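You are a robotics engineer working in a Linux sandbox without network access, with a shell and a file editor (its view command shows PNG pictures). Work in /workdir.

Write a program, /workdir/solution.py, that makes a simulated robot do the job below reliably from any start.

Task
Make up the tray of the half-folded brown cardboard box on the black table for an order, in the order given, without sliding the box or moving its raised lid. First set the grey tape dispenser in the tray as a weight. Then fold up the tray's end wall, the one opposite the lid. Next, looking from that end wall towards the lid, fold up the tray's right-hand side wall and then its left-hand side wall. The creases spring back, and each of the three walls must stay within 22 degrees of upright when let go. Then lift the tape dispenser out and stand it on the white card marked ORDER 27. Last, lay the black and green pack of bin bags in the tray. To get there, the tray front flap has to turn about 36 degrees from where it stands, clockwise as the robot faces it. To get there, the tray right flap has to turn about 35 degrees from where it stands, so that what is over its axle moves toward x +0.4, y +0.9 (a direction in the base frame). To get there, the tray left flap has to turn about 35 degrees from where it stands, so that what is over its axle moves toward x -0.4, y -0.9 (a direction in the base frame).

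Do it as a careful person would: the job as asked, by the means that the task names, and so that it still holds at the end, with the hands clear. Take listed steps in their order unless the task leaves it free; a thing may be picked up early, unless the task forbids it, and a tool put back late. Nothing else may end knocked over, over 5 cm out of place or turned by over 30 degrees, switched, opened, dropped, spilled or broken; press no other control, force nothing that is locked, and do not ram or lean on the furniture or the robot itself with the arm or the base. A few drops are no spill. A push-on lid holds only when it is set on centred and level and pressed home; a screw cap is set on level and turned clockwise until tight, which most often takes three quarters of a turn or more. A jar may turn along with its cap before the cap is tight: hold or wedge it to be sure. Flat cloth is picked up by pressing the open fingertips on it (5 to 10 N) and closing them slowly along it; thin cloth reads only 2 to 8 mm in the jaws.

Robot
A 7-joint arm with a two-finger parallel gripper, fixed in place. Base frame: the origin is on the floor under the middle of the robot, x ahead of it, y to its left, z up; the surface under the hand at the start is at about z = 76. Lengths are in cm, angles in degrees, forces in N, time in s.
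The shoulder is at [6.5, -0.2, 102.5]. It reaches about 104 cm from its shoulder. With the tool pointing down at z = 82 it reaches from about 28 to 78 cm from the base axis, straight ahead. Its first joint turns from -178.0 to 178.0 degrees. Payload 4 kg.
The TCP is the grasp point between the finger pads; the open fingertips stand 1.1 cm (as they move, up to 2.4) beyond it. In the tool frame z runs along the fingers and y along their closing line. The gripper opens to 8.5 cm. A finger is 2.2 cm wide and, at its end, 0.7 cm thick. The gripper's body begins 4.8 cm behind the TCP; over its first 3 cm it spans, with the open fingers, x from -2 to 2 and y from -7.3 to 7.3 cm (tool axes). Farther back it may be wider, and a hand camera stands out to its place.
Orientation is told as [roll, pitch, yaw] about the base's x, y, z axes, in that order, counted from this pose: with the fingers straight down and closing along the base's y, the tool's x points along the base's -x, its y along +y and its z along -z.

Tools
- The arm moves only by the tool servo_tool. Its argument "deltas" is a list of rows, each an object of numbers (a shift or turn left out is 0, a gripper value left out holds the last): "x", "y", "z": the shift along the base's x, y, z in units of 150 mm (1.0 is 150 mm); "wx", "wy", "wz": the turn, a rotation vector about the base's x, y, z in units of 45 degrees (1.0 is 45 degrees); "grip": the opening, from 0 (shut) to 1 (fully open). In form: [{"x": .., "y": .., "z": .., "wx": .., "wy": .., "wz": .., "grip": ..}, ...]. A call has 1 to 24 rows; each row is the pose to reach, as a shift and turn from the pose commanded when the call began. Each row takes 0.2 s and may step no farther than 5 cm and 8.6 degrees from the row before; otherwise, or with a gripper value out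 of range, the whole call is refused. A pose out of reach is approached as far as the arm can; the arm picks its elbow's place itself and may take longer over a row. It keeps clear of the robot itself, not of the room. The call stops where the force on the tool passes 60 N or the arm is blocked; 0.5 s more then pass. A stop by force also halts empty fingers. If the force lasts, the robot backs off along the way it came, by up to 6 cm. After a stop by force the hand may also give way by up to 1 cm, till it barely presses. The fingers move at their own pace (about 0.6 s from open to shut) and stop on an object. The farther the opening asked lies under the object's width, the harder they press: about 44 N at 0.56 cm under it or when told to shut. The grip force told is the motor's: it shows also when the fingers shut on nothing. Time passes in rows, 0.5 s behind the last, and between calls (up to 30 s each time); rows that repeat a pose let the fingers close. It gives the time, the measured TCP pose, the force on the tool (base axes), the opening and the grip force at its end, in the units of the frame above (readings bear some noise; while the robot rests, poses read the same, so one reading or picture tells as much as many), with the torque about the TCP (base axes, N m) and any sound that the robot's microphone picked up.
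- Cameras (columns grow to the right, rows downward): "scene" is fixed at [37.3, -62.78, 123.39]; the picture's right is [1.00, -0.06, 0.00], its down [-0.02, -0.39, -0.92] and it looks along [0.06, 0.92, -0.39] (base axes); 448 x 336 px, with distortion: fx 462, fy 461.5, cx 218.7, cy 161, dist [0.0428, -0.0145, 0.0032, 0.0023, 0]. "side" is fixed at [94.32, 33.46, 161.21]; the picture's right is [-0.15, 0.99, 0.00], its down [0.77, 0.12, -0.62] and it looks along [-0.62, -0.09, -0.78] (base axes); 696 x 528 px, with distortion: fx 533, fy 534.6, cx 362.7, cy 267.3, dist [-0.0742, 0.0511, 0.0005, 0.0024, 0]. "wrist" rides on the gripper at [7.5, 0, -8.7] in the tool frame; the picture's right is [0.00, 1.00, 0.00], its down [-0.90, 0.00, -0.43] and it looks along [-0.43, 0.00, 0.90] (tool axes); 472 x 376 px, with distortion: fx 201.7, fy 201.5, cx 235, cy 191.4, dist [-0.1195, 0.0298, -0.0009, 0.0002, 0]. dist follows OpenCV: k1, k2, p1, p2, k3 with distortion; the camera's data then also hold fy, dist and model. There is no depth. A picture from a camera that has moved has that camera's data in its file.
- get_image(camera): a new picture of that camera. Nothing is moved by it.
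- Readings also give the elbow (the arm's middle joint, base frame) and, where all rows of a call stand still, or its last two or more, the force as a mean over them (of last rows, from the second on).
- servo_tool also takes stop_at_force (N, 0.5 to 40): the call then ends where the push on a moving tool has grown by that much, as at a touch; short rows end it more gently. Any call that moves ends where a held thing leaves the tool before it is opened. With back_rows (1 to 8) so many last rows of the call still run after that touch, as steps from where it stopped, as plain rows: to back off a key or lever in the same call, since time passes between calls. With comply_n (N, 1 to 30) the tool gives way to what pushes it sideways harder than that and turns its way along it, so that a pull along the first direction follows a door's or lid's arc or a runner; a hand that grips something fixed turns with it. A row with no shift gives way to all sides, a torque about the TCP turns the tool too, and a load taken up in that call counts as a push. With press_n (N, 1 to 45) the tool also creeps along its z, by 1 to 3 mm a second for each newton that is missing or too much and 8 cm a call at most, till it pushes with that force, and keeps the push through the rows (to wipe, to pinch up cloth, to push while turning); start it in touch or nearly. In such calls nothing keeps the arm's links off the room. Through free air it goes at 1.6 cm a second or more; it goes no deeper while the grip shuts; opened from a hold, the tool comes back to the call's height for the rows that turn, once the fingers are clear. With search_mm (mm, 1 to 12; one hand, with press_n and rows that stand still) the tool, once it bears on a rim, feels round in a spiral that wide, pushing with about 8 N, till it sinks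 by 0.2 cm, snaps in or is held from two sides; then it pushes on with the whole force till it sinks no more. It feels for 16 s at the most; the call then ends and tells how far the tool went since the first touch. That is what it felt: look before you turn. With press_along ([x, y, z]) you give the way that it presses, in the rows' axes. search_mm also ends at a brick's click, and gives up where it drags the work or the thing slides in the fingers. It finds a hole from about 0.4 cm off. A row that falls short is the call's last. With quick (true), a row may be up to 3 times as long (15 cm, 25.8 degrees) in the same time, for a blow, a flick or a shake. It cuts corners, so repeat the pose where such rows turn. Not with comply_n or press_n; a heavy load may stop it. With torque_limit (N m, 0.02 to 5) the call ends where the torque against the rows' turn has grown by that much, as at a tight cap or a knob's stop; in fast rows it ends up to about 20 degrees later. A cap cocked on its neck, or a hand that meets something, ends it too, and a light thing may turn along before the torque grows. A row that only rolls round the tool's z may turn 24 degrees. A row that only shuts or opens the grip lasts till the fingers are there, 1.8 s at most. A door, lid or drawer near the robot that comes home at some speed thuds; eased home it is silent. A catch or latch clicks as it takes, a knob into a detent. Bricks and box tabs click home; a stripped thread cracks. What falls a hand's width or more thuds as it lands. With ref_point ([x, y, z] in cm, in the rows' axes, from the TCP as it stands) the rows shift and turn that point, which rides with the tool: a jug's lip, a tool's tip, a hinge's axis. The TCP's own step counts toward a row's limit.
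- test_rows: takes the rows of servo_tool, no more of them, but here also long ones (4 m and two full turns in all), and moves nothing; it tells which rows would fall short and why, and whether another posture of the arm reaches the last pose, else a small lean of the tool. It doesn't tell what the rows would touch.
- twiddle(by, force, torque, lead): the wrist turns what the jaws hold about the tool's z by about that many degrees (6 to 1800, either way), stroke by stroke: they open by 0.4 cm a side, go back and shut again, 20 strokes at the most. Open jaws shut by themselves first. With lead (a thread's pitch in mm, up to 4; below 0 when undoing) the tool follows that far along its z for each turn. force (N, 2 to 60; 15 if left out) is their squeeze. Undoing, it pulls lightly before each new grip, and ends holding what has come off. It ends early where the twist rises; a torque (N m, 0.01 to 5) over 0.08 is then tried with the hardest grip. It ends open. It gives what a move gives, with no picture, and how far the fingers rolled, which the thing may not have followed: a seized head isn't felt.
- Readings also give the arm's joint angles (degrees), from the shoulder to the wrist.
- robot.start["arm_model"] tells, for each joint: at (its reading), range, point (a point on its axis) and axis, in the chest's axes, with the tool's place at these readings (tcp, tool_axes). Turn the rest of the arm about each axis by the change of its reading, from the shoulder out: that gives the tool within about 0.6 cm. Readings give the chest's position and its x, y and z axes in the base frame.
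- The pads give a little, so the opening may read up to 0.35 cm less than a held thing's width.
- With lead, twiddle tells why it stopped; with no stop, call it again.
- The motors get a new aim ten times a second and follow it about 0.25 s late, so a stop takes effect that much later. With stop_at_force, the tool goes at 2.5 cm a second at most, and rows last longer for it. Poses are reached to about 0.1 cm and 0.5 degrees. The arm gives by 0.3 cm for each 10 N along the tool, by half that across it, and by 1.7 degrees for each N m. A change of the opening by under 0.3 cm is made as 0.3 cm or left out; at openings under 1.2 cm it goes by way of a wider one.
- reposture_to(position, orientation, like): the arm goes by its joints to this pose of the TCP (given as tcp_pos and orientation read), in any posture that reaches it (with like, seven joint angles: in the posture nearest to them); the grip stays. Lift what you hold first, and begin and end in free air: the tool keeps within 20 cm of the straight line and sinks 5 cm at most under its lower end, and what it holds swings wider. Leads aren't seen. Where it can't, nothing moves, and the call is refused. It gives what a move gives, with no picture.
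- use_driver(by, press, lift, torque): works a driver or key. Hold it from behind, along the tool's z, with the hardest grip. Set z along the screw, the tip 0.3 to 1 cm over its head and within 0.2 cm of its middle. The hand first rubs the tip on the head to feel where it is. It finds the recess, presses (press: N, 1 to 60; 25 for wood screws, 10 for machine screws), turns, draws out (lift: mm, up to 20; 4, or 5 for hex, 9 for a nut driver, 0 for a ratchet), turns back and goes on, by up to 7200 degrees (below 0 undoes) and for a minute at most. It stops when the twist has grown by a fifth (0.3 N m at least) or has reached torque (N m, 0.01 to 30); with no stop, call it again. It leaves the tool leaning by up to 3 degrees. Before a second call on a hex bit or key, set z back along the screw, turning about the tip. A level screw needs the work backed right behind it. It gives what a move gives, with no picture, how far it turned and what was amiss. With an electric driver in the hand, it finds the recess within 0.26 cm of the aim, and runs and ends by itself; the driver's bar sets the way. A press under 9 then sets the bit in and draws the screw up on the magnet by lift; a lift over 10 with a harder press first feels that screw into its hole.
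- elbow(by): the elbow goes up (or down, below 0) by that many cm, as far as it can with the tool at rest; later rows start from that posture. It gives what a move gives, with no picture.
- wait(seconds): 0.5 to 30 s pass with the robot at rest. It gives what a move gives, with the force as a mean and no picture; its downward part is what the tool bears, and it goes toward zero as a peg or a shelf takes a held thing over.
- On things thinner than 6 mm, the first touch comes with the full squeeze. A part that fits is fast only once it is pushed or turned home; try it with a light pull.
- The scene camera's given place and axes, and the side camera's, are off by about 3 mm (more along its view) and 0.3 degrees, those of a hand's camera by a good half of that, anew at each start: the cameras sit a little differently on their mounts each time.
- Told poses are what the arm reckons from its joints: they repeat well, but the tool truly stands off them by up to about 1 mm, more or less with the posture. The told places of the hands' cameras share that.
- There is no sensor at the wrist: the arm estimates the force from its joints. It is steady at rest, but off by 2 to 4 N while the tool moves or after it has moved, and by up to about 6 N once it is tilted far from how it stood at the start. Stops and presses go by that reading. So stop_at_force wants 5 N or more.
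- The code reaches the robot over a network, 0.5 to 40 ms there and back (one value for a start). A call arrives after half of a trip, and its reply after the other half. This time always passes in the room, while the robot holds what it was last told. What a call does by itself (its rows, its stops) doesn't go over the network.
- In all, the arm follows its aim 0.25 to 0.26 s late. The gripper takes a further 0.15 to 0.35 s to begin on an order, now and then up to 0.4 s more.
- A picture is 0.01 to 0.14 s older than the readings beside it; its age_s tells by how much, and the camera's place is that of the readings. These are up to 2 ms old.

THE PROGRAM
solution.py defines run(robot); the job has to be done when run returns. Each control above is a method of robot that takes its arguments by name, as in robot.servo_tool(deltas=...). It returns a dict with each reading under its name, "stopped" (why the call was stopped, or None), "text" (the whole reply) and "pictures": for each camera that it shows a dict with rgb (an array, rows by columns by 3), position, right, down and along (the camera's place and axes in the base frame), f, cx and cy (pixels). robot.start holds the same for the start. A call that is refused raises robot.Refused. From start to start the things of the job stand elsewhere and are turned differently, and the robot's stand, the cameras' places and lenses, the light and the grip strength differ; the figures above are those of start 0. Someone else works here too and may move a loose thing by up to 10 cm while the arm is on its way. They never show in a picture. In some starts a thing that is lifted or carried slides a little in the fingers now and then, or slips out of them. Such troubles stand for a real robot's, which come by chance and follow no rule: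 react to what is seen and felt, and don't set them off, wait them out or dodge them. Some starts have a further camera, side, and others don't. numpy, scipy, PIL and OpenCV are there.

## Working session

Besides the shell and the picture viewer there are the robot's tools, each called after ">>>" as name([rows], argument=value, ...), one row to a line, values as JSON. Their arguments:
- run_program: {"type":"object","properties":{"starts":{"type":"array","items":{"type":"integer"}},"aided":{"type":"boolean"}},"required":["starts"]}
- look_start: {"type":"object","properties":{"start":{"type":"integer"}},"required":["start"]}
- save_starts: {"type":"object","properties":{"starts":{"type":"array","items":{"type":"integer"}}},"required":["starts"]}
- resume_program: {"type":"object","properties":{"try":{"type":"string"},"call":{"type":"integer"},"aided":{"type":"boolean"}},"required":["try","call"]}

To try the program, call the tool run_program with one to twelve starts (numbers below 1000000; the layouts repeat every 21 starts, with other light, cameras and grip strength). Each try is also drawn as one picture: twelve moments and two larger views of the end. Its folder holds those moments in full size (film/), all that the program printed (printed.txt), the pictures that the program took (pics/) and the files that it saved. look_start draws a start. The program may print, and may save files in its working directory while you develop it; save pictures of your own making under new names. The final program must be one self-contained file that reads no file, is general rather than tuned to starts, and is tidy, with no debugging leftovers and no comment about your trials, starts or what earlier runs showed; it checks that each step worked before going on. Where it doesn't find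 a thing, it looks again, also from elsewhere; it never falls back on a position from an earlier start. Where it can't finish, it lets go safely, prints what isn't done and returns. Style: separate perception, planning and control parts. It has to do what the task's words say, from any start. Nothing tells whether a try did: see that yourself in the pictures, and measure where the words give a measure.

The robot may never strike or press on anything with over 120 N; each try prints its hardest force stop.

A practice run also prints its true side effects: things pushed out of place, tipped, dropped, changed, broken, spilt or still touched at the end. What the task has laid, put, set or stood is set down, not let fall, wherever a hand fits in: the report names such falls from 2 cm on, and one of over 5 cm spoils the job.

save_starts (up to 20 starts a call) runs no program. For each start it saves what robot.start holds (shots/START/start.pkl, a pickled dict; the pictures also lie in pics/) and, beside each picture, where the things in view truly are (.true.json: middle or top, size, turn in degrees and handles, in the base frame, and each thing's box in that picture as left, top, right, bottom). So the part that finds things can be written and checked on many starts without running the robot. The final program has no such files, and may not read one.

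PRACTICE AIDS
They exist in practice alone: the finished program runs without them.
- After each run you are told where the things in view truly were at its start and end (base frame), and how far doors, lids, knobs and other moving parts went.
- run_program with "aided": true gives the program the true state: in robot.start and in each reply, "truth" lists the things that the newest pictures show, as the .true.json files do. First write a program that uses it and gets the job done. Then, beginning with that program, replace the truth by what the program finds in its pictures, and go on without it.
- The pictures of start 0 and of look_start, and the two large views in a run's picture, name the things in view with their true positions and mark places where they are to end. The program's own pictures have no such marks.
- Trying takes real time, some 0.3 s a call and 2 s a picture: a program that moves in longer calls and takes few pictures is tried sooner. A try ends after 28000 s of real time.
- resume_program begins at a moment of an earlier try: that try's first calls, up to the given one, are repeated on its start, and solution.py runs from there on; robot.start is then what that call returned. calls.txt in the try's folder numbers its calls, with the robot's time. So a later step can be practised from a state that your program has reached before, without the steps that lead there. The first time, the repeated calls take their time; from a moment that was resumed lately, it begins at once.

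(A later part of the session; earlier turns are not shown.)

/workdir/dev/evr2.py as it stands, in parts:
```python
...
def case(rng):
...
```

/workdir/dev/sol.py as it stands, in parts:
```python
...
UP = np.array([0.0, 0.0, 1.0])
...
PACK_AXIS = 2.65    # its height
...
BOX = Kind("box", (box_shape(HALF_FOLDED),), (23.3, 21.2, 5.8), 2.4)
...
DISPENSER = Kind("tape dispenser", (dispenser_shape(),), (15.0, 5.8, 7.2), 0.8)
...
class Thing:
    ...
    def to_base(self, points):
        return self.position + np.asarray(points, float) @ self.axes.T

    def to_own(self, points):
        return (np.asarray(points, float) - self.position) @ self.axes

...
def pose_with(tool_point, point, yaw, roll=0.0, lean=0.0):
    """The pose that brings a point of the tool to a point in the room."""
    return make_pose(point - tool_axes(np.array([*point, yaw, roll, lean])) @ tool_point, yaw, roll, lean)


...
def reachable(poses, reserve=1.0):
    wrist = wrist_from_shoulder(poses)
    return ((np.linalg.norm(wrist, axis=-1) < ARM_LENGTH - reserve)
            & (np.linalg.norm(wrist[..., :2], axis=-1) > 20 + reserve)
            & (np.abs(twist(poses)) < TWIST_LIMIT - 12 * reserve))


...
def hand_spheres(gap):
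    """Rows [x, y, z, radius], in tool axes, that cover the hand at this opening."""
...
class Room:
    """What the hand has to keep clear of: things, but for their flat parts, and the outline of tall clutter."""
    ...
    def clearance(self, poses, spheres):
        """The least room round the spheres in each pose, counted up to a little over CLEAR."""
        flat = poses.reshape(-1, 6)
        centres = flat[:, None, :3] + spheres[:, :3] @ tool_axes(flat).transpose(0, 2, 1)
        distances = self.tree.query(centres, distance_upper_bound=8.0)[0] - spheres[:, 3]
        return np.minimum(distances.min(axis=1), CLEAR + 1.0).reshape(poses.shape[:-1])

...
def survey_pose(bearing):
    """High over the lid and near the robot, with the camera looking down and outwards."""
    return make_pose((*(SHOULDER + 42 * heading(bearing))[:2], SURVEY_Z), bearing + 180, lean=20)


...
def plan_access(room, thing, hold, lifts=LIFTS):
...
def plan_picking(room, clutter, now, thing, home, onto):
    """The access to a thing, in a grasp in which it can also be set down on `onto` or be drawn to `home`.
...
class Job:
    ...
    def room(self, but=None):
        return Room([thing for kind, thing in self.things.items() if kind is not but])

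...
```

```bash
cd /workdir/dev && cat > evr3.py <<'E'
from evr2 import *
import sol
rng=np.random.default_rng(int(sys.argv[1])); hand=hand_spheres(8.5)
for it in range(int(sys.argv[2])):
    off,W,D0,gap=case(rng); D=W[DISPENSER]; room=Room([t for k,t in W.items() if k is not DISPENSER])
    if gap>4.5: continue
    try:
        a=plan_picking(room,Room(),survey_pose(0),D,D0.position,W[BOX])
        if a.room>0.5: continue
        r='room %.1f'%a.room
    except Mishap: r='FAIL'
    o=[]
    for h,lean,al in itertools.product((0,180),(0,15,-15,30,-30,38,-38,45,-45,52,-52,60,-60),(-6.5,-5.5,-3,0,3,5.5,6.5)):
        hold=pose_with(.35*UP,D.to_base((al,0,PACK_AXIS)),D.yaw+h,0,lean)
        if not reachable(hold) or room.clearance(hold,hand)<-.5: continue
        a=plan_access(room,D,hold,(D0.position-D.position+UP)[None]); o.append((round(float(a.room),1),h,lean,al))
    print(off,D0.to_own(D.position)[:2],'yaw %.0f gap %.1f'%(D.yaw,gap),r,sorted(o,reverse=True)[:5],flush=True)
E
(OMP_NUM_THREADS=1 timeout 560 python3 evr3.py 1 200 > /tmp/a1 &  OMP_NUM_THREADS=1 timeout 560 python3 evr3.py 2 200 > /tmp/a2; wait); cat /tmp/a1 /tmp/a2
```

```text
[17.7  3.5] [4.1 3.7] yaw 35 gap 1.8 FAIL [(-0.5, 180, 60, -6.5), (-0.5, 180, 52, -6.5), (-0.5, 180, 45, -6.5), (-0.5, 180, 38, -6.5), (-0.5, 0, -38, -6.5)]
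[17.7  3.5] [7.3 2.5] yaw 38 gap 3.6 room -0.4 [(-0.1, 0, -45, 3), (-0.3, 0, -52, 6.5), (-0.4, 180, 30, 5.5), (-0.5, 180, 45, 6.5), (-0.5, 180, 45, 3)]
[10.6  3.5] [5.3 6.4] yaw 56 gap 1.5 FAIL [(-0.2, 180, 60, -6.5), (-0.2, 0, -60, -6.5), (-0.3, 180, 52, -6.5), (-0.3, 180, 45, -6.5), (-0.3, 180, 38, -6.5)]
[10.6  3.5] [7.2 5.1] yaw 42 gap 1.5 room 0.2 [(0.5, 180, 15, 6.5), (0.2, 180, 15, 5.5), (-2.1, 180, 0, 0)]
[7.1 0. ] [2.7 5.6] yaw 48 gap 1.6 room 0.4 [(1.3, 180, 60, -6.5), (1.3, 180, 52, -6.5), (1.3, 180, 45, -6.5), (1.3, 0, -45, -6.5), (1.3, 0, -52, -6.5)]
[7.1 7.1] [5.6 5. ] yaw 49 gap 2.0 room 0.3 [(-0.0, 180, 15, 6.5), (-0.2, 180, 60, -6.5), (-0.2, 180, 52, -6.5), (-0.2, 180, 45, -6.5), (-0.2, 180, 38, -6.5)]
[10.6  3.5] [6.1 5.5] yaw 57 gap 2.5 FAIL [(0.3, 180, 60, -6.5), (0.3, 180, 52, -6.5), (0.3, 180, 45, -6.5), (0.3, 0, -45, -6.5), (0.3, 0, -52, -6.5)]
[10.6  3.5] [5.4 5.4] yaw 53 gap 2.1 FAIL [(-0.0, 180, 60, -5.5), (-0.0, 0, -60, -5.5), (-0.1, 180, 60, -6.5), (-0.1, 180, 52, -6.5), (-0.1, 180, 45, -6.5)]
[17.7  3.5] [4.2 3.4] yaw 39 gap 2.6 room -0.3 [(0.3, 180, 60, -6.5), (0.3, 180, 52, -6.5), (0.3, 180, 45, -6.5), (0.3, 180, 38, -6.5), (0.3, 0, -38, -6.5)]
[3.5 3.5] [4.8 5. ] yaw 54 gap 2.6 room 0.1 [(0.8, 180, 60, -6.5), (0.8, 180, 52, -6.5), (0.8, 0, -52, -6.5), (0.8, 0, -60, -6.5), (0.7, 180, 45, -6.5)]
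[17.7  3.5] [8.7 4.8] yaw 40 gap 2.2 FAIL []
```

```bash
cd /workdir && ls && ls dev && wc -l dev/s*.py && cat dev/mk.sh && cat dev/build.sh
```

```text
dev
pics
runs
shots
solution.py
start0
view
build.sh
common.py
dbg.py
e1.py
e2.py
e3.py
e4.py
e5.py
e6.py
ev1.py
ev2.py
ev3.py
ev4.py
ev5.py
ev6.py
ev7.py
evc.py
evk.py
evp.py
evq.pkl
evq.py
evr.py
evr2.py
evr3.py
evs.py
evu.py
evu2.py
final_v2.py
final_v3.py
g.py
g2.py
geo.py
jj.py
learn.py
lg.sh
lib.py
mk.sh
ov.py
pk.py
s0_head.py
s1_perception.py
s2_planning.py
s3_control.py
s4_job.py
sheet.py
sm.sh
sol.py
sol_old.py
tex.py
tex2.py
ws.py
x.sh
   255 dev/s0_head.py
   396 dev/s1_perception.py
   333 dev/s2_planning.py
    90 dev/s3_control.py
   358 dev/s4_job.py
    12 dev/sheet.py
  1432 dev/sol.py
  1405 dev/sol_old.py
  4281 total
# mk.sh dbg|final
cd /workdir/dev; ./build.sh
if [ "$1" = dbg ]; then cat sol.py dbg.py > ../solution.py; else cp sol.py ../solution.py; fi
if [ -n "$2" ]; then sed -i "s/^_ONLY=None/_ONLY=$2/" ../solution.py; fi
cd /workdir/dev; cat s0_head.py s1_perception.py $(ls s2_*.py s3_*.py s4_*.py 2>/dev/null) > sol.py
```

```bash
cd /workdir && cat dev/s0_head.py dev/s2_planning.py
```

```text
"""Make up the tray of a half-folded cardboard box and pack it.

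The tape dispenser goes into the tray as a weight, the end wall and the two
side walls are folded up, the dispenser goes onto the order card and the pack
of bin bags into the tray.

Parts: shapes of the things, perception, planning, control, and the job.
Lengths are in cm and angles in degrees, in the robot's base frame unless a
thing's own frame is named.
"""
import copy
import itertools
from dataclasses import dataclass, replace
from functools import cached_property, partial

import cv2
import numpy as np
from scipy.spatial import cKDTree
from scipy.spatial.transform import Rotation

TABLE_Z = 76.0
UP = np.array([0.0, 0.0, 1.0])


def turn(axis, degrees):
    """The rotation matrix for a turn about a unit axis."""
    return Rotation.from_rotvec(np.asarray(axis, float) * degrees, degrees=True).as_matrix()


def heading(degrees):
    """The level unit vector with this bearing."""
    return np.array([np.cos(np.radians(degrees)), np.sin(np.radians(degrees)), 0.0])


def wrap(degrees, period=360.0):
    return (degrees + period / 2) % period - period / 2


def square_grid(half_width, step):
    """Level offsets that fill a square."""
    steps = step * np.arange(-round(half_width / step), round(half_width / step) + 1)
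    return np.array([(x, y, 0.0) for x in steps for y in steps])


class Mishap(Exception):
    """Something went wrong that another try may put right."""


class Failure(Exception):
    """The job cannot go on."""


# =============================================================================
# Shapes of the things
# =============================================================================

TABLE = (74, 83, 84)
BEIGE = (213, 201, 169)
BROWN = (160, 126, 94)
WHITE = (235, 235, 235)
GREY = (148, 151, 160)
SHADE = (92, 94, 98)
DARK = (60, 60, 61)
TAPE = (182, 173, 122)
GREEN = (66, 158, 80)
PRINT = (145, 145, 143)
YELLOW = (152, 140, 85)


class Shape:
    """Flat, convex, four-cornered faces, each with a colour for its front and its back."""

    def __init__(self, faces, roll=0.0):
        self.roll = roll    # how far the thing is turned over about its length
        self.corners = np.array([face[0] for face in faces], float)
        c = self.corners
        normals = np.cross(c[:, 2] - c[:, 0], c[:, 3] - c[:, 1])
        self.normals = normals / np.linalg.norm(normals, axis=1, keepdims=True)
        self.inwards = np.cross(self.normals[:, None], np.roll(c, -1, axis=1) - c)
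        shade = 0.72 + 0.28 * np.abs(self.normals[:, 2, None, None])
        self.colours = shade * np.array([(face[1], face[-1]) for face in faces], float)

    def cast(self, origin, rays):
        """How far each ray goes to the shape (inf if it misses), and the colour it meets."""
        facing = rays @ self.normals.T
        offset = np.sum(self.normals * (self.corners[:, 0] - origin), axis=1)
        length = offset / np.where(np.abs(facing) < 1e-9, 1e-9, facing)
        hit = length > 0
        for k in range(4):
            inwards = self.inwards[:, k]
            inside = np.sum(inwards * (origin - self.corners[:, k]), axis=1)
            hit &= inside + length * (rays @ inwards.T) >= 0
        length = np.where(hit, length, np.inf)
        rows, nearest = np.arange(len(rays)), length.argmin(axis=1)
        back = (facing[rows, nearest] > 0).astype(int)
        return length[rows, nearest], self.colours[nearest, back]

    @cached_property
    def cloud(self):
        """Points spread closely over the faces."""
        points = []
        for a, b, c, d in self.corners:
            across, along = (int(np.linalg.norm(side) / 0.7) + 2 for side in (b - a, d - a))
            points.append(np.linspace(np.linspace(a, b, across), np.linspace(d, c, across), along).reshape(-1, 3))
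        return np.vstack(points)


def band(profile, y0, y1, colour):
    """The faces swept by an (x, z) profile from y0 to y1."""
    return [([(a[0], y0, a[1]), (b[0], y0, b[1]), (b[0], y1, b[1]), (a[0], y1, a[1])], colour)
            for a, b in zip(profile, profile[1:])]


def dispenser_shape():
    """x runs from the cutter to the roll."""
    cheek = [(-7.4, 5.5), (-6.0, 5.5), (-4.8, 3.3), (-1.5, 3.3), (3.3, 5.5), (6.2, 4.0), (7.4, 2.2)]
    roll = [(2.8 + 3.1 * np.cos(a), 4.2 + 3.1 * np.sin(a)) for a in np.radians([-20, 20, 60, 105])]
    faces = band([(-7.4, 0), (-7.4, 5.5), (-5.9, 5.5)], -2.9, 2.9, GREY)
    faces += band([(7.4, 0), (7.4, 2.2), (6.3, 2.2)], -2.9, 2.9, GREY)
    faces += band([(-5.9, 5.5), (-5.9, 1.5), (6.3, 1.5)], -2.85, 2.85, SHADE)
    faces += band([(1.3, 4.4), (1.8, 5.7), (3.6, 5.7), (4.1, 4.4)], -2.1, 2.1, DARK)
    faces += band(roll + [(-6.7, 5.6)], -1.0, 1.0, TAPE)
    for side in (-1, 1):
        faces += band(cheek, 2.0 * side, 2.9 * side, GREY)
        y = 2.9 * side
        faces += [([(a[0], y, 0), (b[0], y, 0), (b[0], y, b[1]), (a[0], y, a[1])][::-side], GREY, SHADE)
                  for a, b in zip(cheek, cheek[1:])]
        faces += [([(x, side, z) for x, z in roll], TAPE),
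                  ([(x, side, z) for x, z in (roll[3], (0.0, 5.0), (0.3, 3.0), roll[0])], TAPE)]
    return Shape(faces)


PACK_AXIS = 2.65    # its height
PACK_ROLLS = (0, -60, 60, 150, -15, 15, -30, 30, -45, 45, -75, 75, -90, 90, -110, -130, 120, 180)


def pack_shape(roll):
    """A round pack along x with flat sealed ends and a green underside, rolled about its axis by `roll`."""
    def arc(*angles):
        return [(2.55 * np.sin(a), 2.55 * np.cos(a)) for a in np.radians(angles)]

    text = [(-7.4, -5.7, DARK), (-5.7, 1.7, PRINT)]
    prints = [(arc(-90, -62), [(-7.4, 7.4, DARK)]),
              (arc(-62, -10), text + [(1.7, 3.1, DARK), (3.1, 6.3, YELLOW), (6.3, 7.4, DARK)]),
              (arc(-10, 16), text + [(1.7, 7.4, DARK)]),
              (arc(16, 30), [(-7.4, 7.4, DARK)]),
              *((arc(a, a + 30), [(-7.4, 7.4, GREEN)]) for a in range(30, 270, 30)),
              ([(-2.55, 0.02), (1.2, 0.02)], [(-9.3, 9.3, DARK)]),
              ([(-2.55, 0.0), (2.55, 0.0)], [(-9.3, 9.3, GREEN)])]
    faces = [(np.array([(x0, *a), (x1, *a), (x1, *b), (x0, *b)]) @ turn((1, 0, 0), roll).T + PACK_AXIS * UP, colour)
             for (a, b), spans in prints for x0, x1, colour in spans]
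    return Shape(faces, roll)


def card_shape():
    return Shape(band([(-6.35, 0.2), (6.35, 0.2)], -3.8, 3.8, WHITE))


@dataclass(frozen=True)
class Wall:
    """A wall of the tray in the box's frame: x points to the lid, y to the left."""
    name: str
    bearing: float      # of the level direction out of the tray
    crease: float       # how far the crease is from the tray's middle
    height: float
    rim: tuple          # the straight stretches of the top edge, along the crease

    def point(self, along, up, angle):
        """A point of the wall when it is folded `angle` up from flat."""
        out = self.crease + up * np.cos(np.radians(angle))
        return (heading(self.bearing) * out + heading(self.bearing + 90) * along
                + UP * (0.1 + up * np.sin(np.radians(angle))))


WALLS = (Wall("end wall", 180.0, 11.65, 5.75, ((-10.0, -2.6), (2.6, 10.0))),
         Wall("right-hand wall", -90.0, 10.6, 5.6, ((-7.3, 8.2),)),
         Wall("left-hand wall", 90.0, 10.6, 5.6, ((-8.2, 7.3),)))
HALF_FOLDED = (54.0, 55.0, 55.0)
TRAY_FLOOR = 0.2
# The raised lid's left-hand side: the foot and top of its back, the top and foot of its rim.
LID_SIDE = np.array([(17.9, 11.4, 0.1), (21.05, 11.4, 22.8), (15.6, 13.1, 24.6), (12.2, 13.1, 0.6)])
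LID_TOP = 25.3


def box_shape(angles):
    """The box with its walls at these angles. A face's front is the inside of the box."""
    left, right = LID_SIDE, LID_SIDE * (1, -1, 1)
    brim = np.array([(15.6, 11.2, LID_TOP), (15.6, -11.2, LID_TOP)])
    faces = [[(-11.65, -10.6, 0.2), (17.9, -10.6, 0.2), (17.9, 10.6, 0.2), (-11.65, 10.6, 0.2)],
             [right[0], right[1], left[1], left[0]], left, right[::-1],
             [left[1], right[1], brim[1], brim[0]]]
    for wall, angle in zip(WALLS, angles):
        low, high = {180.0: (-10.3, 10.3), -90.0: (-11.2, 9.0), 90.0: (-9.0, 11.2)}[wall.bearing]
        half = max(-low, high)
        faces.append([wall.point(half, 0, angle), wall.point(-half, 0, angle),
                      wall.point(low, wall.height, angle), wall.point(high, wall.height, angle)])
    return Shape([(corners, BEIGE, BROWN) for corners in faces])


@dataclass(frozen=True)
class Kind:
    """A sort of thing: its looks, its size and the scale of the detail that shows it."""
    name: str
    shapes: tuple       # the ways in which it may look; the first four do for a rough search
    size: tuple
    grain: float
    period: float = 360.0


BOX = Kind("box", (box_shape(HALF_FOLDED),), (23.3, 21.2, 5.8), 2.4)
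CARD = Kind("order card", (card_shape(),), (12.7, 7.6, 0.2), 1.0, 180.0)
DISPENSER = Kind("tape dispenser", (dispenser_shape(),), (15.0, 5.8, 7.2), 0.8)
PACK = Kind("pack of bin bags", tuple(map(pack_shape, PACK_ROLLS)), (19.0, 5.0, 5.2), 0.9)


@dataclass(frozen=True, eq=False)
class Thing:
    """A thing at a place: `position` is the middle of its underside."""
    kind: Kind
    shape: Shape
    position: np.ndarray
    yaw: float
    score: float = 0.0
    angles: tuple = HALF_FOLDED

    @property
    def axes(self):
        return turn(UP, self.yaw)

    def to_base(self, points):
        return self.position + np.asarray(points, float) @ self.axes.T

    def to_own(self, points):
        return (np.asarray(points, float) - self.position) @ self.axes

    def cast(self, origin, rays):
        return self.shape.cast(self.to_own(origin), rays @ self.axes)

    def with_angles(self, angles):
        return replace(self, angles=tuple(angles), shape=box_shape(angles))

    def footprint(self):
        half = np.array(self.kind.size) / 2
        return self.to_base([half * (x, y, 0) for x in (-1, 1) for y in (-1, 1)])

    def abreast_of(self, other):
        """This thing, slid along its own length till its middle is beside that of `other`."""
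        return replace(self, position=self.to_base((self.to_own(other.position)[0], 0, 0)))

    def shift_from(self, other):
        """How far, at the most, a point of this thing is from where it was in `other`."""
        turned = np.radians(abs(wrap(self.yaw - other.yaw, 180.0)))
        return np.linalg.norm((self.position - other.position)[:2]) + turned * self.kind.size[0] / 2



# =============================================================================
# Planning
# =============================================================================
# A pose of the tool is an array [x, y, z, yaw, roll, lean]. With all three angles
# at zero the fingers point straight down and close along the base's y. Lean tips
# the hand about its closing line and roll about the length of what it holds, so
# a held thing stays level while only the yaw changes.

FINGERS_DOWN = np.diag([-1.0, 1.0, -1.0])
SHOULDER = np.array([6.0, 0.0, 102.5])
HAND_LENGTH = 30.9          # from the wrist's centre to the TCP
ARM_LENGTH = 73.3           # from the shoulder to the wrist's centre, stretched
TWIST_LIMIT = 170.0         # of the last joint, either way
FULL_GAP = 8.5
SHUT_TIP = 2.4              # how far the shut fingertips stand beyond the TCP
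FINGER_HALF = 1.05          # from between the shut fingers to the middle of a wall that they touch
WRIST_CAMERA = np.array([7.5, 0.0, -8.7])
SIGHT_LINE = np.array([-0.28, 0.0, 0.96])   # in which the wrist camera sees most, in tool axes

SURVEY_Z = 114.0
GRASP_HEIGHT = 3.0
CARRY_HEIGHT = 9.0          # of a carried thing's underside
LIFTS = CARRY_HEIGHT * UP + square_grid(3, 1.5)
SKIM = 1.0 * UP             # the lift of a thing that is drawn aside
PUSH_HEIGHT = 4.2           # of the fingertips on a wall
SPRING_BACK = 17.5          # of a crease that is let go
LOW_WALL = 50.0             # under this angle a wall's rim may be too low for upright fingers
CLEAR = 2.0                 # the room to keep round the hand where there is a choice
TOUCHING = -0.5             # the room at which the hand would touch, as its spheres are generous
CLUTTER_HEIGHT = 40.0
LEANS = (0, 8, -8, 15, -15, 22, -22, 30, -30)
ROLLS = (0, 12, -12, 24, -24)


def tool_axes(poses):
    return Rotation.from_euler("ZXY", poses[..., 3:], degrees=True).as_matrix() @ FINGERS_DOWN


def wrist_from_shoulder(poses):
    return poses[..., :3] - HAND_LENGTH * tool_axes(poses)[..., 2] - SHOULDER


def arm_bearing(poses):
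    wrist = wrist_from_shoulder(poses)
    return np.degrees(np.arctan2(wrist[..., 1], wrist[..., 0]))


def twist(poses):
    """About where the last joint stands with the elbow up."""
    return poses[..., 3] - arm_bearing(poses) + 180.0


def make_pose(position, yaw, roll=0.0, lean=0.0):
    """A pose whose yaw is so counted that no way to it leads over the last joint's end stop."""
    pose = np.array([*position, yaw, roll, lean], float)
    pose[3] += wrap(twist(pose)) - twist(pose)
    return pose


def pose_with(tool_point, point, yaw, roll=0.0, lean=0.0):
    """The pose that brings a point of the tool to a point in the room."""
    return make_pose(point - tool_axes(np.array([*point, yaw, roll, lean])) @ tool_point, yaw, roll, lean)


def shifted(pose, offsets):
    """The pose moved by one offset, or by each of several."""
    offsets = np.asarray(offsets, float)
    return pose + np.concatenate([offsets, np.zeros_like(offsets)], axis=-1)


def reachable(poses, reserve=1.0):
    wrist = wrist_from_shoulder(poses)
    return ((np.linalg.norm(wrist, axis=-1) < ARM_LENGTH - reserve)
            & (np.linalg.norm(wrist[..., :2], axis=-1) > 20 + reserve)
            & (np.abs(twist(poses)) < TWIST_LIMIT - 12 * reserve))


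def outreach(poses):
    return np.linalg.norm(poses[..., :2] - SHOULDER[:2], axis=-1)


def span(steps):
    """About how far the hand's outer parts move in steps from pose to pose."""
    return np.linalg.norm(steps * (1, 1, 1, 0.15, 0.4, 0.4), axis=-1)


def hand_spheres(gap):
    """Rows [x, y, z, radius], in tool axes, that cover the hand at this opening."""
    opened = gap / FULL_GAP
    tip = SHUT_TIP - 1.3 * opened ** 2
    spheres = [(8.3, 0, -9.8, 2.6), (5, 0, -12, 2.2), (-5, 0, -9.3, 2.3), (0, 0, -12, 4.3), (0, 0, -15, 4.3)]
    spheres += [(0, 0, z, 4.8) for z in (-19, -23, -27, -31)]
    for side in (-1, 1):
        spheres += [(0, side * (gap / 2 + 0.3), tip - 1.0, 1.0), (0, side * (gap / 2 + 0.7), tip - 3.0, 1.3),
                    (0, side * (3.0 + 2.4 * opened), -4.0, 1.7), (0, side * (4.3 + 0.9 * opened), -6.3, 2.1),
                    (0, side * 2.5, -8, 2.7), (5.6, side * 2.8, -16.5, 2.2)]
    return np.array(spheres, float)


def loaded_spheres(thing, hold):
    """The spheres of the hand, and of a thing that it grips in the pose `hold`."""
    length, width, height = thing.kind.size
    points = [(x, y, z) for x in np.linspace(-length / 2, length / 2, 9)
              for y in (-width / 2, 0, width / 2) for z in (0, height / 2)]
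    points = (thing.to_base(points) - hold[:3]) @ tool_axes(hold)
    return np.vstack([hand_spheres(width), np.c_[points, np.full(len(points), 0.3)]])


class Room:
    """What the hand has to keep clear of: things, but for their flat parts, and the outline of tall clutter."""

    def __init__(self, things=(), outline=()):
        clouds = [thing.to_base(thing.shape.cloud[thing.shape.cloud[:, 2] > 1.0]) for thing in things]
        clouds += [np.linspace(foot, foot + CLUTTER_HEIGHT * UP, 40) for foot in outline]
        self.tree = cKDTree(np.vstack([SHOULDER] + clouds))

    def clearance(self, poses, spheres):
        """The least room round the spheres in each pose, counted up to a little over CLEAR."""
        flat = poses.reshape(-1, 6)
        centres = flat[:, None, :3] + spheres[:, :3] @ tool_axes(flat).transpose(0, 2, 1)
        distances = self.tree.query(centres, distance_upper_bound=8.0)[0] - spheres[:, 3]
        return np.minimum(distances.min(axis=1), CLEAR + 1.0).reshape(poses.shape[:-1])

    def best_leg(self, start, ends, spheres):
        """Of straight legs from a pose, the roomiest short one: its end and its least room."""
        room = self.clearance(np.linspace(start, ends, 7), spheres)
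        merit = room.mean(axis=0) - 0.08 * span(ends - ends.mean(axis=0)) - 100 * ~reachable(ends)
        best = merit.argmax()
        return ends[best], room[:, best].min() if reachable(ends[best]) else -np.inf


def plan_path(room, start, goal, spheres, rise_cost):
    """The corners of a clear way to a pose: straight if that will do, else with the least detour.

    Detours away from the robot count as long, for little is known of what stands there.
    """
    first, last = room.clearance(np.array([start, goal]), spheres)
    offsets = np.vstack([square_grid(24, 4) + rise * UP for rise in (0, 4, 10, 18, 26)])
    paths = np.vstack([np.stack(np.broadcast_arrays(start, shifted(start + a * (goal - start), offsets),
                                                    shifted(start + b * (goal - start), offsets), goal), axis=1)
                       for a, b in ((0.5, 0.5), (0.25, 0.75), (0, 0.5), (0.5, 1), (0, 1))])
    costs = (span(np.diff(paths, axis=1)).sum(axis=1) + rise_cost * np.tile(offsets[:, 2], 5)
             + 3 * outreach(paths).max(axis=1))
    for path in itertools.chain([np.array([start, goal])], paths[costs.argsort()]):
        poses = np.vstack([np.linspace(a, b, int(span(b - a) / 1.2) + 2) for a, b in zip(path, path[1:])])
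        needed = np.minimum(np.minimum(first + 0.2 * span(poses - start), last + 0.2 * span(poses - goal)), CLEAR)
        if reachable(poses, 0.0).all() and (room.clearance(poses, spheres) > needed - 0.3).all():
            return [b for a, b in zip(path, path[1:]) if span(b - a) > 0.01]
    raise Mishap("there is no clear way for the hand")


def survey_pose(bearing):
    """High over the lid and near the robot, with the camera looking down and outwards."""
    return make_pose((*(SHOULDER + 42 * heading(bearing))[:2], SURVEY_Z), bearing + 180, lean=20)


def plan_view(room, now, thing):
    """A pose from which the wrist camera sees a thing well; the box, from over its tray."""
    distance, yaw_step = (31, 180) if thing.kind is BOX else (36, 20)
    poses = np.array([pose_with(WRIST_CAMERA + distance * SIGHT_LINE, thing.position, yaw, lean=lean)
                      for yaw in thing.yaw + np.arange(0, 360, yaw_step) for lean in LEANS])
    costs = 0.5 * np.abs(poses[:, 5]) - 10 * room.clearance(poses, hand_spheres(FULL_GAP))
    if thing.kind is BOX:
        costs += 0.2 * np.abs(wrap(poses[:, 3] - thing.yaw))
    else:
        costs += 0.03 * np.abs(poses[:, 3] - now[3]) + 2 * np.maximum(outreach(poses) - 50, 0)
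    costs[~reachable(poses)] = np.inf
    if np.isinf(costs.min()):
        raise Mishap(f"the {thing.kind.name} is out of reach")
    return poses[costs.argmin()]


@dataclass(frozen=True, eq=False)
class Access:
    """The way to a thing where it stands: open by `hover` and `near` to `hold`, loaded from there to `lifted`."""
    hover: np.ndarray
    near: np.ndarray
    hold: np.ndarray
    lifted: np.ndarray
    room: float

    @property
    def is_low(self):
        """Whether the thing is only drawn aside, close over the table."""
        return self.lifted[2] - self.hold[2] < CARRY_HEIGHT / 2


def plan_access(room, thing, hold, lifts=LIFTS):
    if not reachable(hold):
        return Access(hold, hold, hold, hold, -np.inf)
    back, hand = -tool_axes(hold)[:, 2], hand_spheres(FULL_GAP)
    over_top = back / back[2] * (thing.kind.size[2] + 2.0 - GRASP_HEIGHT)
    near, low = room.best_leg(hold, shifted(hold, over_top + np.arange(-4, 5, 2)[:, None] * heading(hold[3])), hand)
    hover, high = room.best_leg(near, shifted(near, 8 * back + square_grid(4, 2)), hand)
    lifted, loaded = room.best_leg(hold, shifted(hold, lifts), loaded_spheres(thing, hold))
    return Access(hover, near, hold, lifted, min(low, high, loaded + 1.0))


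def access_cost(access, now):
    if access.room < TOUCHING:
        return np.inf
    return 0.01 * abs(access.hold[3] - now[3]) + 3 * max(CLEAR - access.room, 0.0) + 10 * max(0.8 - access.room, 0.0)


def destination(thing, onto):
    """The thing as it is to stand: in line with the card or the tray, and about in its middle.

    The long pack goes a little towards the tray's open end, away from the end wall.
    """
    place = onto.to_base((0.8 if thing.kind is PACK else 0.0, 0.0, 0.0))
    return replace(thing, position=on_table(place) + TRAY_FLOOR * UP, yaw=onto.yaw)


def plan_placing(room, thing, hold, onto):
    """The access to a thing's destination for a hand that grips it in the pose `hold`."""
    accesses = []
    for half_turn in (0, 180):
        placed = replace(destination(thing, onto), yaw=onto.yaw + half_turn)
        pose = make_pose(placed.to_base(thing.to_own(hold[:3])), hold[3] + placed.yaw - thing.yaw, *hold[4:])
        accesses.append(plan_access(room, placed, pose))
    return min(accesses, key=lambda access: access_cost(access, hold))


def grasps(thing, home):
    """The ways to take a thing, as (cost, pose, offsets to choose its lift from), the plainest first.

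    The pack, being round and light, may be taken askew and off its middle. Held like that the
    dispenser would swing down, so it is sooner drawn back to `home`, the free place that it came from.
    """
    rolls, weight = (ROLLS, 0.3) if thing.kind is PACK else ((0,), 2.0)
    homewards = on_table(home) - on_table(thing.position)
    options = []
    for half_turn, lean, roll, along in itertools.product((0, 180), (*LEANS, 38, -38), rolls, (0, -3, 3, -5.5, 5.5)):
        short = GRASP_HEIGHT - PACK_AXIS + 0.03 * abs(roll)     # keeps the lower finger off the ground
        hold = pose_with(short * UP, thing.to_base((along, 0, PACK_AXIS)), thing.yaw + half_turn, roll, lean)
        cost = 0.1 * abs(lean) + 3 * (abs(lean) > 30) + 0.2 * abs(roll)
        options.append((cost + weight * along ** 2, hold, LIFTS))
        if 2.5 < np.linalg.norm(homewards) < 12:
            options.append((cost + 4 + 0.05 * along ** 2, hold, (homewards + SKIM)[None]))
    return sorted(options, key=lambda option: option[0])


def plan_picking(room, clutter, now, thing, home, onto):
    """The access to a thing, in a grasp in which it can also be set down on `onto` or be drawn to `home`.

    The clutter is only roughly known, so it weighs against a grasp but rules none out.
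    """
    best, least, hand = None, np.inf, hand_spheres(FULL_GAP)
    for cost, hold, lifts in grasps(thing, home):
        if cost >= least:
            break
        cost += 4 * max(1.0 - clutter.clearance(hold, hand), 0.0)
        if cost >= least or room.clearance(hold, hand) < TOUCHING:
            continue
        pick = plan_access(room, thing, hold, lifts)
        cost += access_cost(pick, now)
        if cost < least and not pick.is_low:
            cost += access_cost(plan_placing(room, thing, hold, onto), hold)
        if cost < least:
            best, least = pick, cost
    if not best:
        raise Mishap(f"there is no room or reach to move the {thing.kind.name}")
    return best


def push_stations(angle, rest):
    """How shut fingers push a wall that stands at `angle` so that it springs back to `rest`.

    Gives their slant and their tips' places (out from the crease, up), from over the wall on.
    Inwards they rise with the wall's rim, which would catch on them if it had to slide up;
    a wall that lies low is first scooped up from under its rim.
    """
    past = rest + (SPRING_BACK if rest > angle else -SPRING_BACK)
    reached = PUSH_HEIGHT / np.tan(np.radians(past))
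    if angle < LOW_WALL:
        slant, way = 40, [(8.0, 0.9), (4.6, 0.8), (3.8, 2.2), (reached + 0.5, PUSH_HEIGHT - 0.5)]
    elif rest > angle:
        slant, way = 0, [(FINGER_HALF + 5.0, PUSH_HEIGHT - 2.4), (FINGER_HALF + 1.0, PUSH_HEIGHT),
                         (reached + FINGER_HALF, PUSH_HEIGHT)]
    else:
        slant, way = 0, [(-4.0, PUSH_HEIGHT), (reached - FINGER_HALF, PUSH_HEIGHT)]
    start = way[0][0]
    return slant, [(start, 12.0), *way, (start, PUSH_HEIGHT), (start, 12.0)]


def plan_push(room, now, box, index, rest):
    """The poses in which the shut fingers push a wall, to leave it at the angle `rest`, and draw back."""
    wall, hand = WALLS[index], hand_spheres(0.0)
    bearing = box.yaw + wall.bearing
    slant, stations = push_stations(box.angles[index], rest)
    options = []
    for side, lean, along in itertools.product((-1, 1), LEANS, (0, -2.5, 2.5, -5.5, 5.5)):
        foot = on_table(box.position) + wall.crease * heading(bearing) + along * heading(bearing + 90)
        poses = np.array([pose_with(SHUT_TIP * UP, foot + out * heading(bearing) + up * UP,
                                    bearing + 90 * side, slant * side, lean) for out, up in stations])
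        if reachable(poses).all():
            least = min(room.clearance(poses, hand[hand[:, 2] < -3]).min(), room.clearance(poses[1], hand) + 1, CLEAR)
            options.append((0.1 * abs(lean) + 0.4 * abs(along) + 0.01 * abs(poses[0, 3] - now[3]) - 3 * least, poses))
    if not options:
        raise Mishap(f"the {wall.name} is out of reach")
    return min(options, key=lambda option: option[0])[1]


def plan_righting(room, now, pack, box):
    """The poses in which the hand comes down on a rolled pack, turns it back about its axis and leaves.

    While no print shows, its ends can't be told apart; it is then always turned the same way in the tray.
    """
    if pack.shape.roll > 80 and abs(wrap(pack.yaw - box.yaw)) > 90:
        pack = replace(pack, yaw=pack.yaw + 180)
    axis = pack.position + PACK_AXIS * UP
    options = []
    for half_turn, first, last in itertools.product((0, 180), ROLLS, ROLLS):
        stations = [(11.0, first, 0.0), (1.0, first, 0.0), (1.0, first, 0.4), (1.0, (first + last) / 2, 0.4),
                    (1.0, last, 0.4), (1.0, last, 0.1), (11.0, last, 0.1)]
        poses = np.array([pose_with(back * UP, axis + rise * UP, pack.yaw + half_turn, roll)
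                          for back, roll, rise in stations])
        if reachable(poses).all() and room.clearance(poses, hand_spheres(FULL_GAP)).min() > 0.5:
            left = pack.shape.roll + (first - last if half_turn else last - first)
            options.append((abs(left) + 0.1 * abs(first + last) + 0.01 * abs(poses[0, 3] - now[3]), poses))
    if not options:
        raise Mishap("there is no room to turn the pack")
    return min(options, key=lambda option: option[0])[1]


def lies_well(thing, onto):
    """Whether a thing is on the middle of the card, or wholly on the tray's floor."""
    if onto.kind is CARD:
        return bool(np.all(np.abs(onto.to_own(thing.position)[:2]) < (2.5, 1.5)))
    spare = 2.0 if thing.kind is DISPENSER else -0.5
    return bool(np.all(np.abs(onto.to_own(thing.footprint())[:, :2]) < np.array(BOX.size[:2]) / 2 - spare))
```

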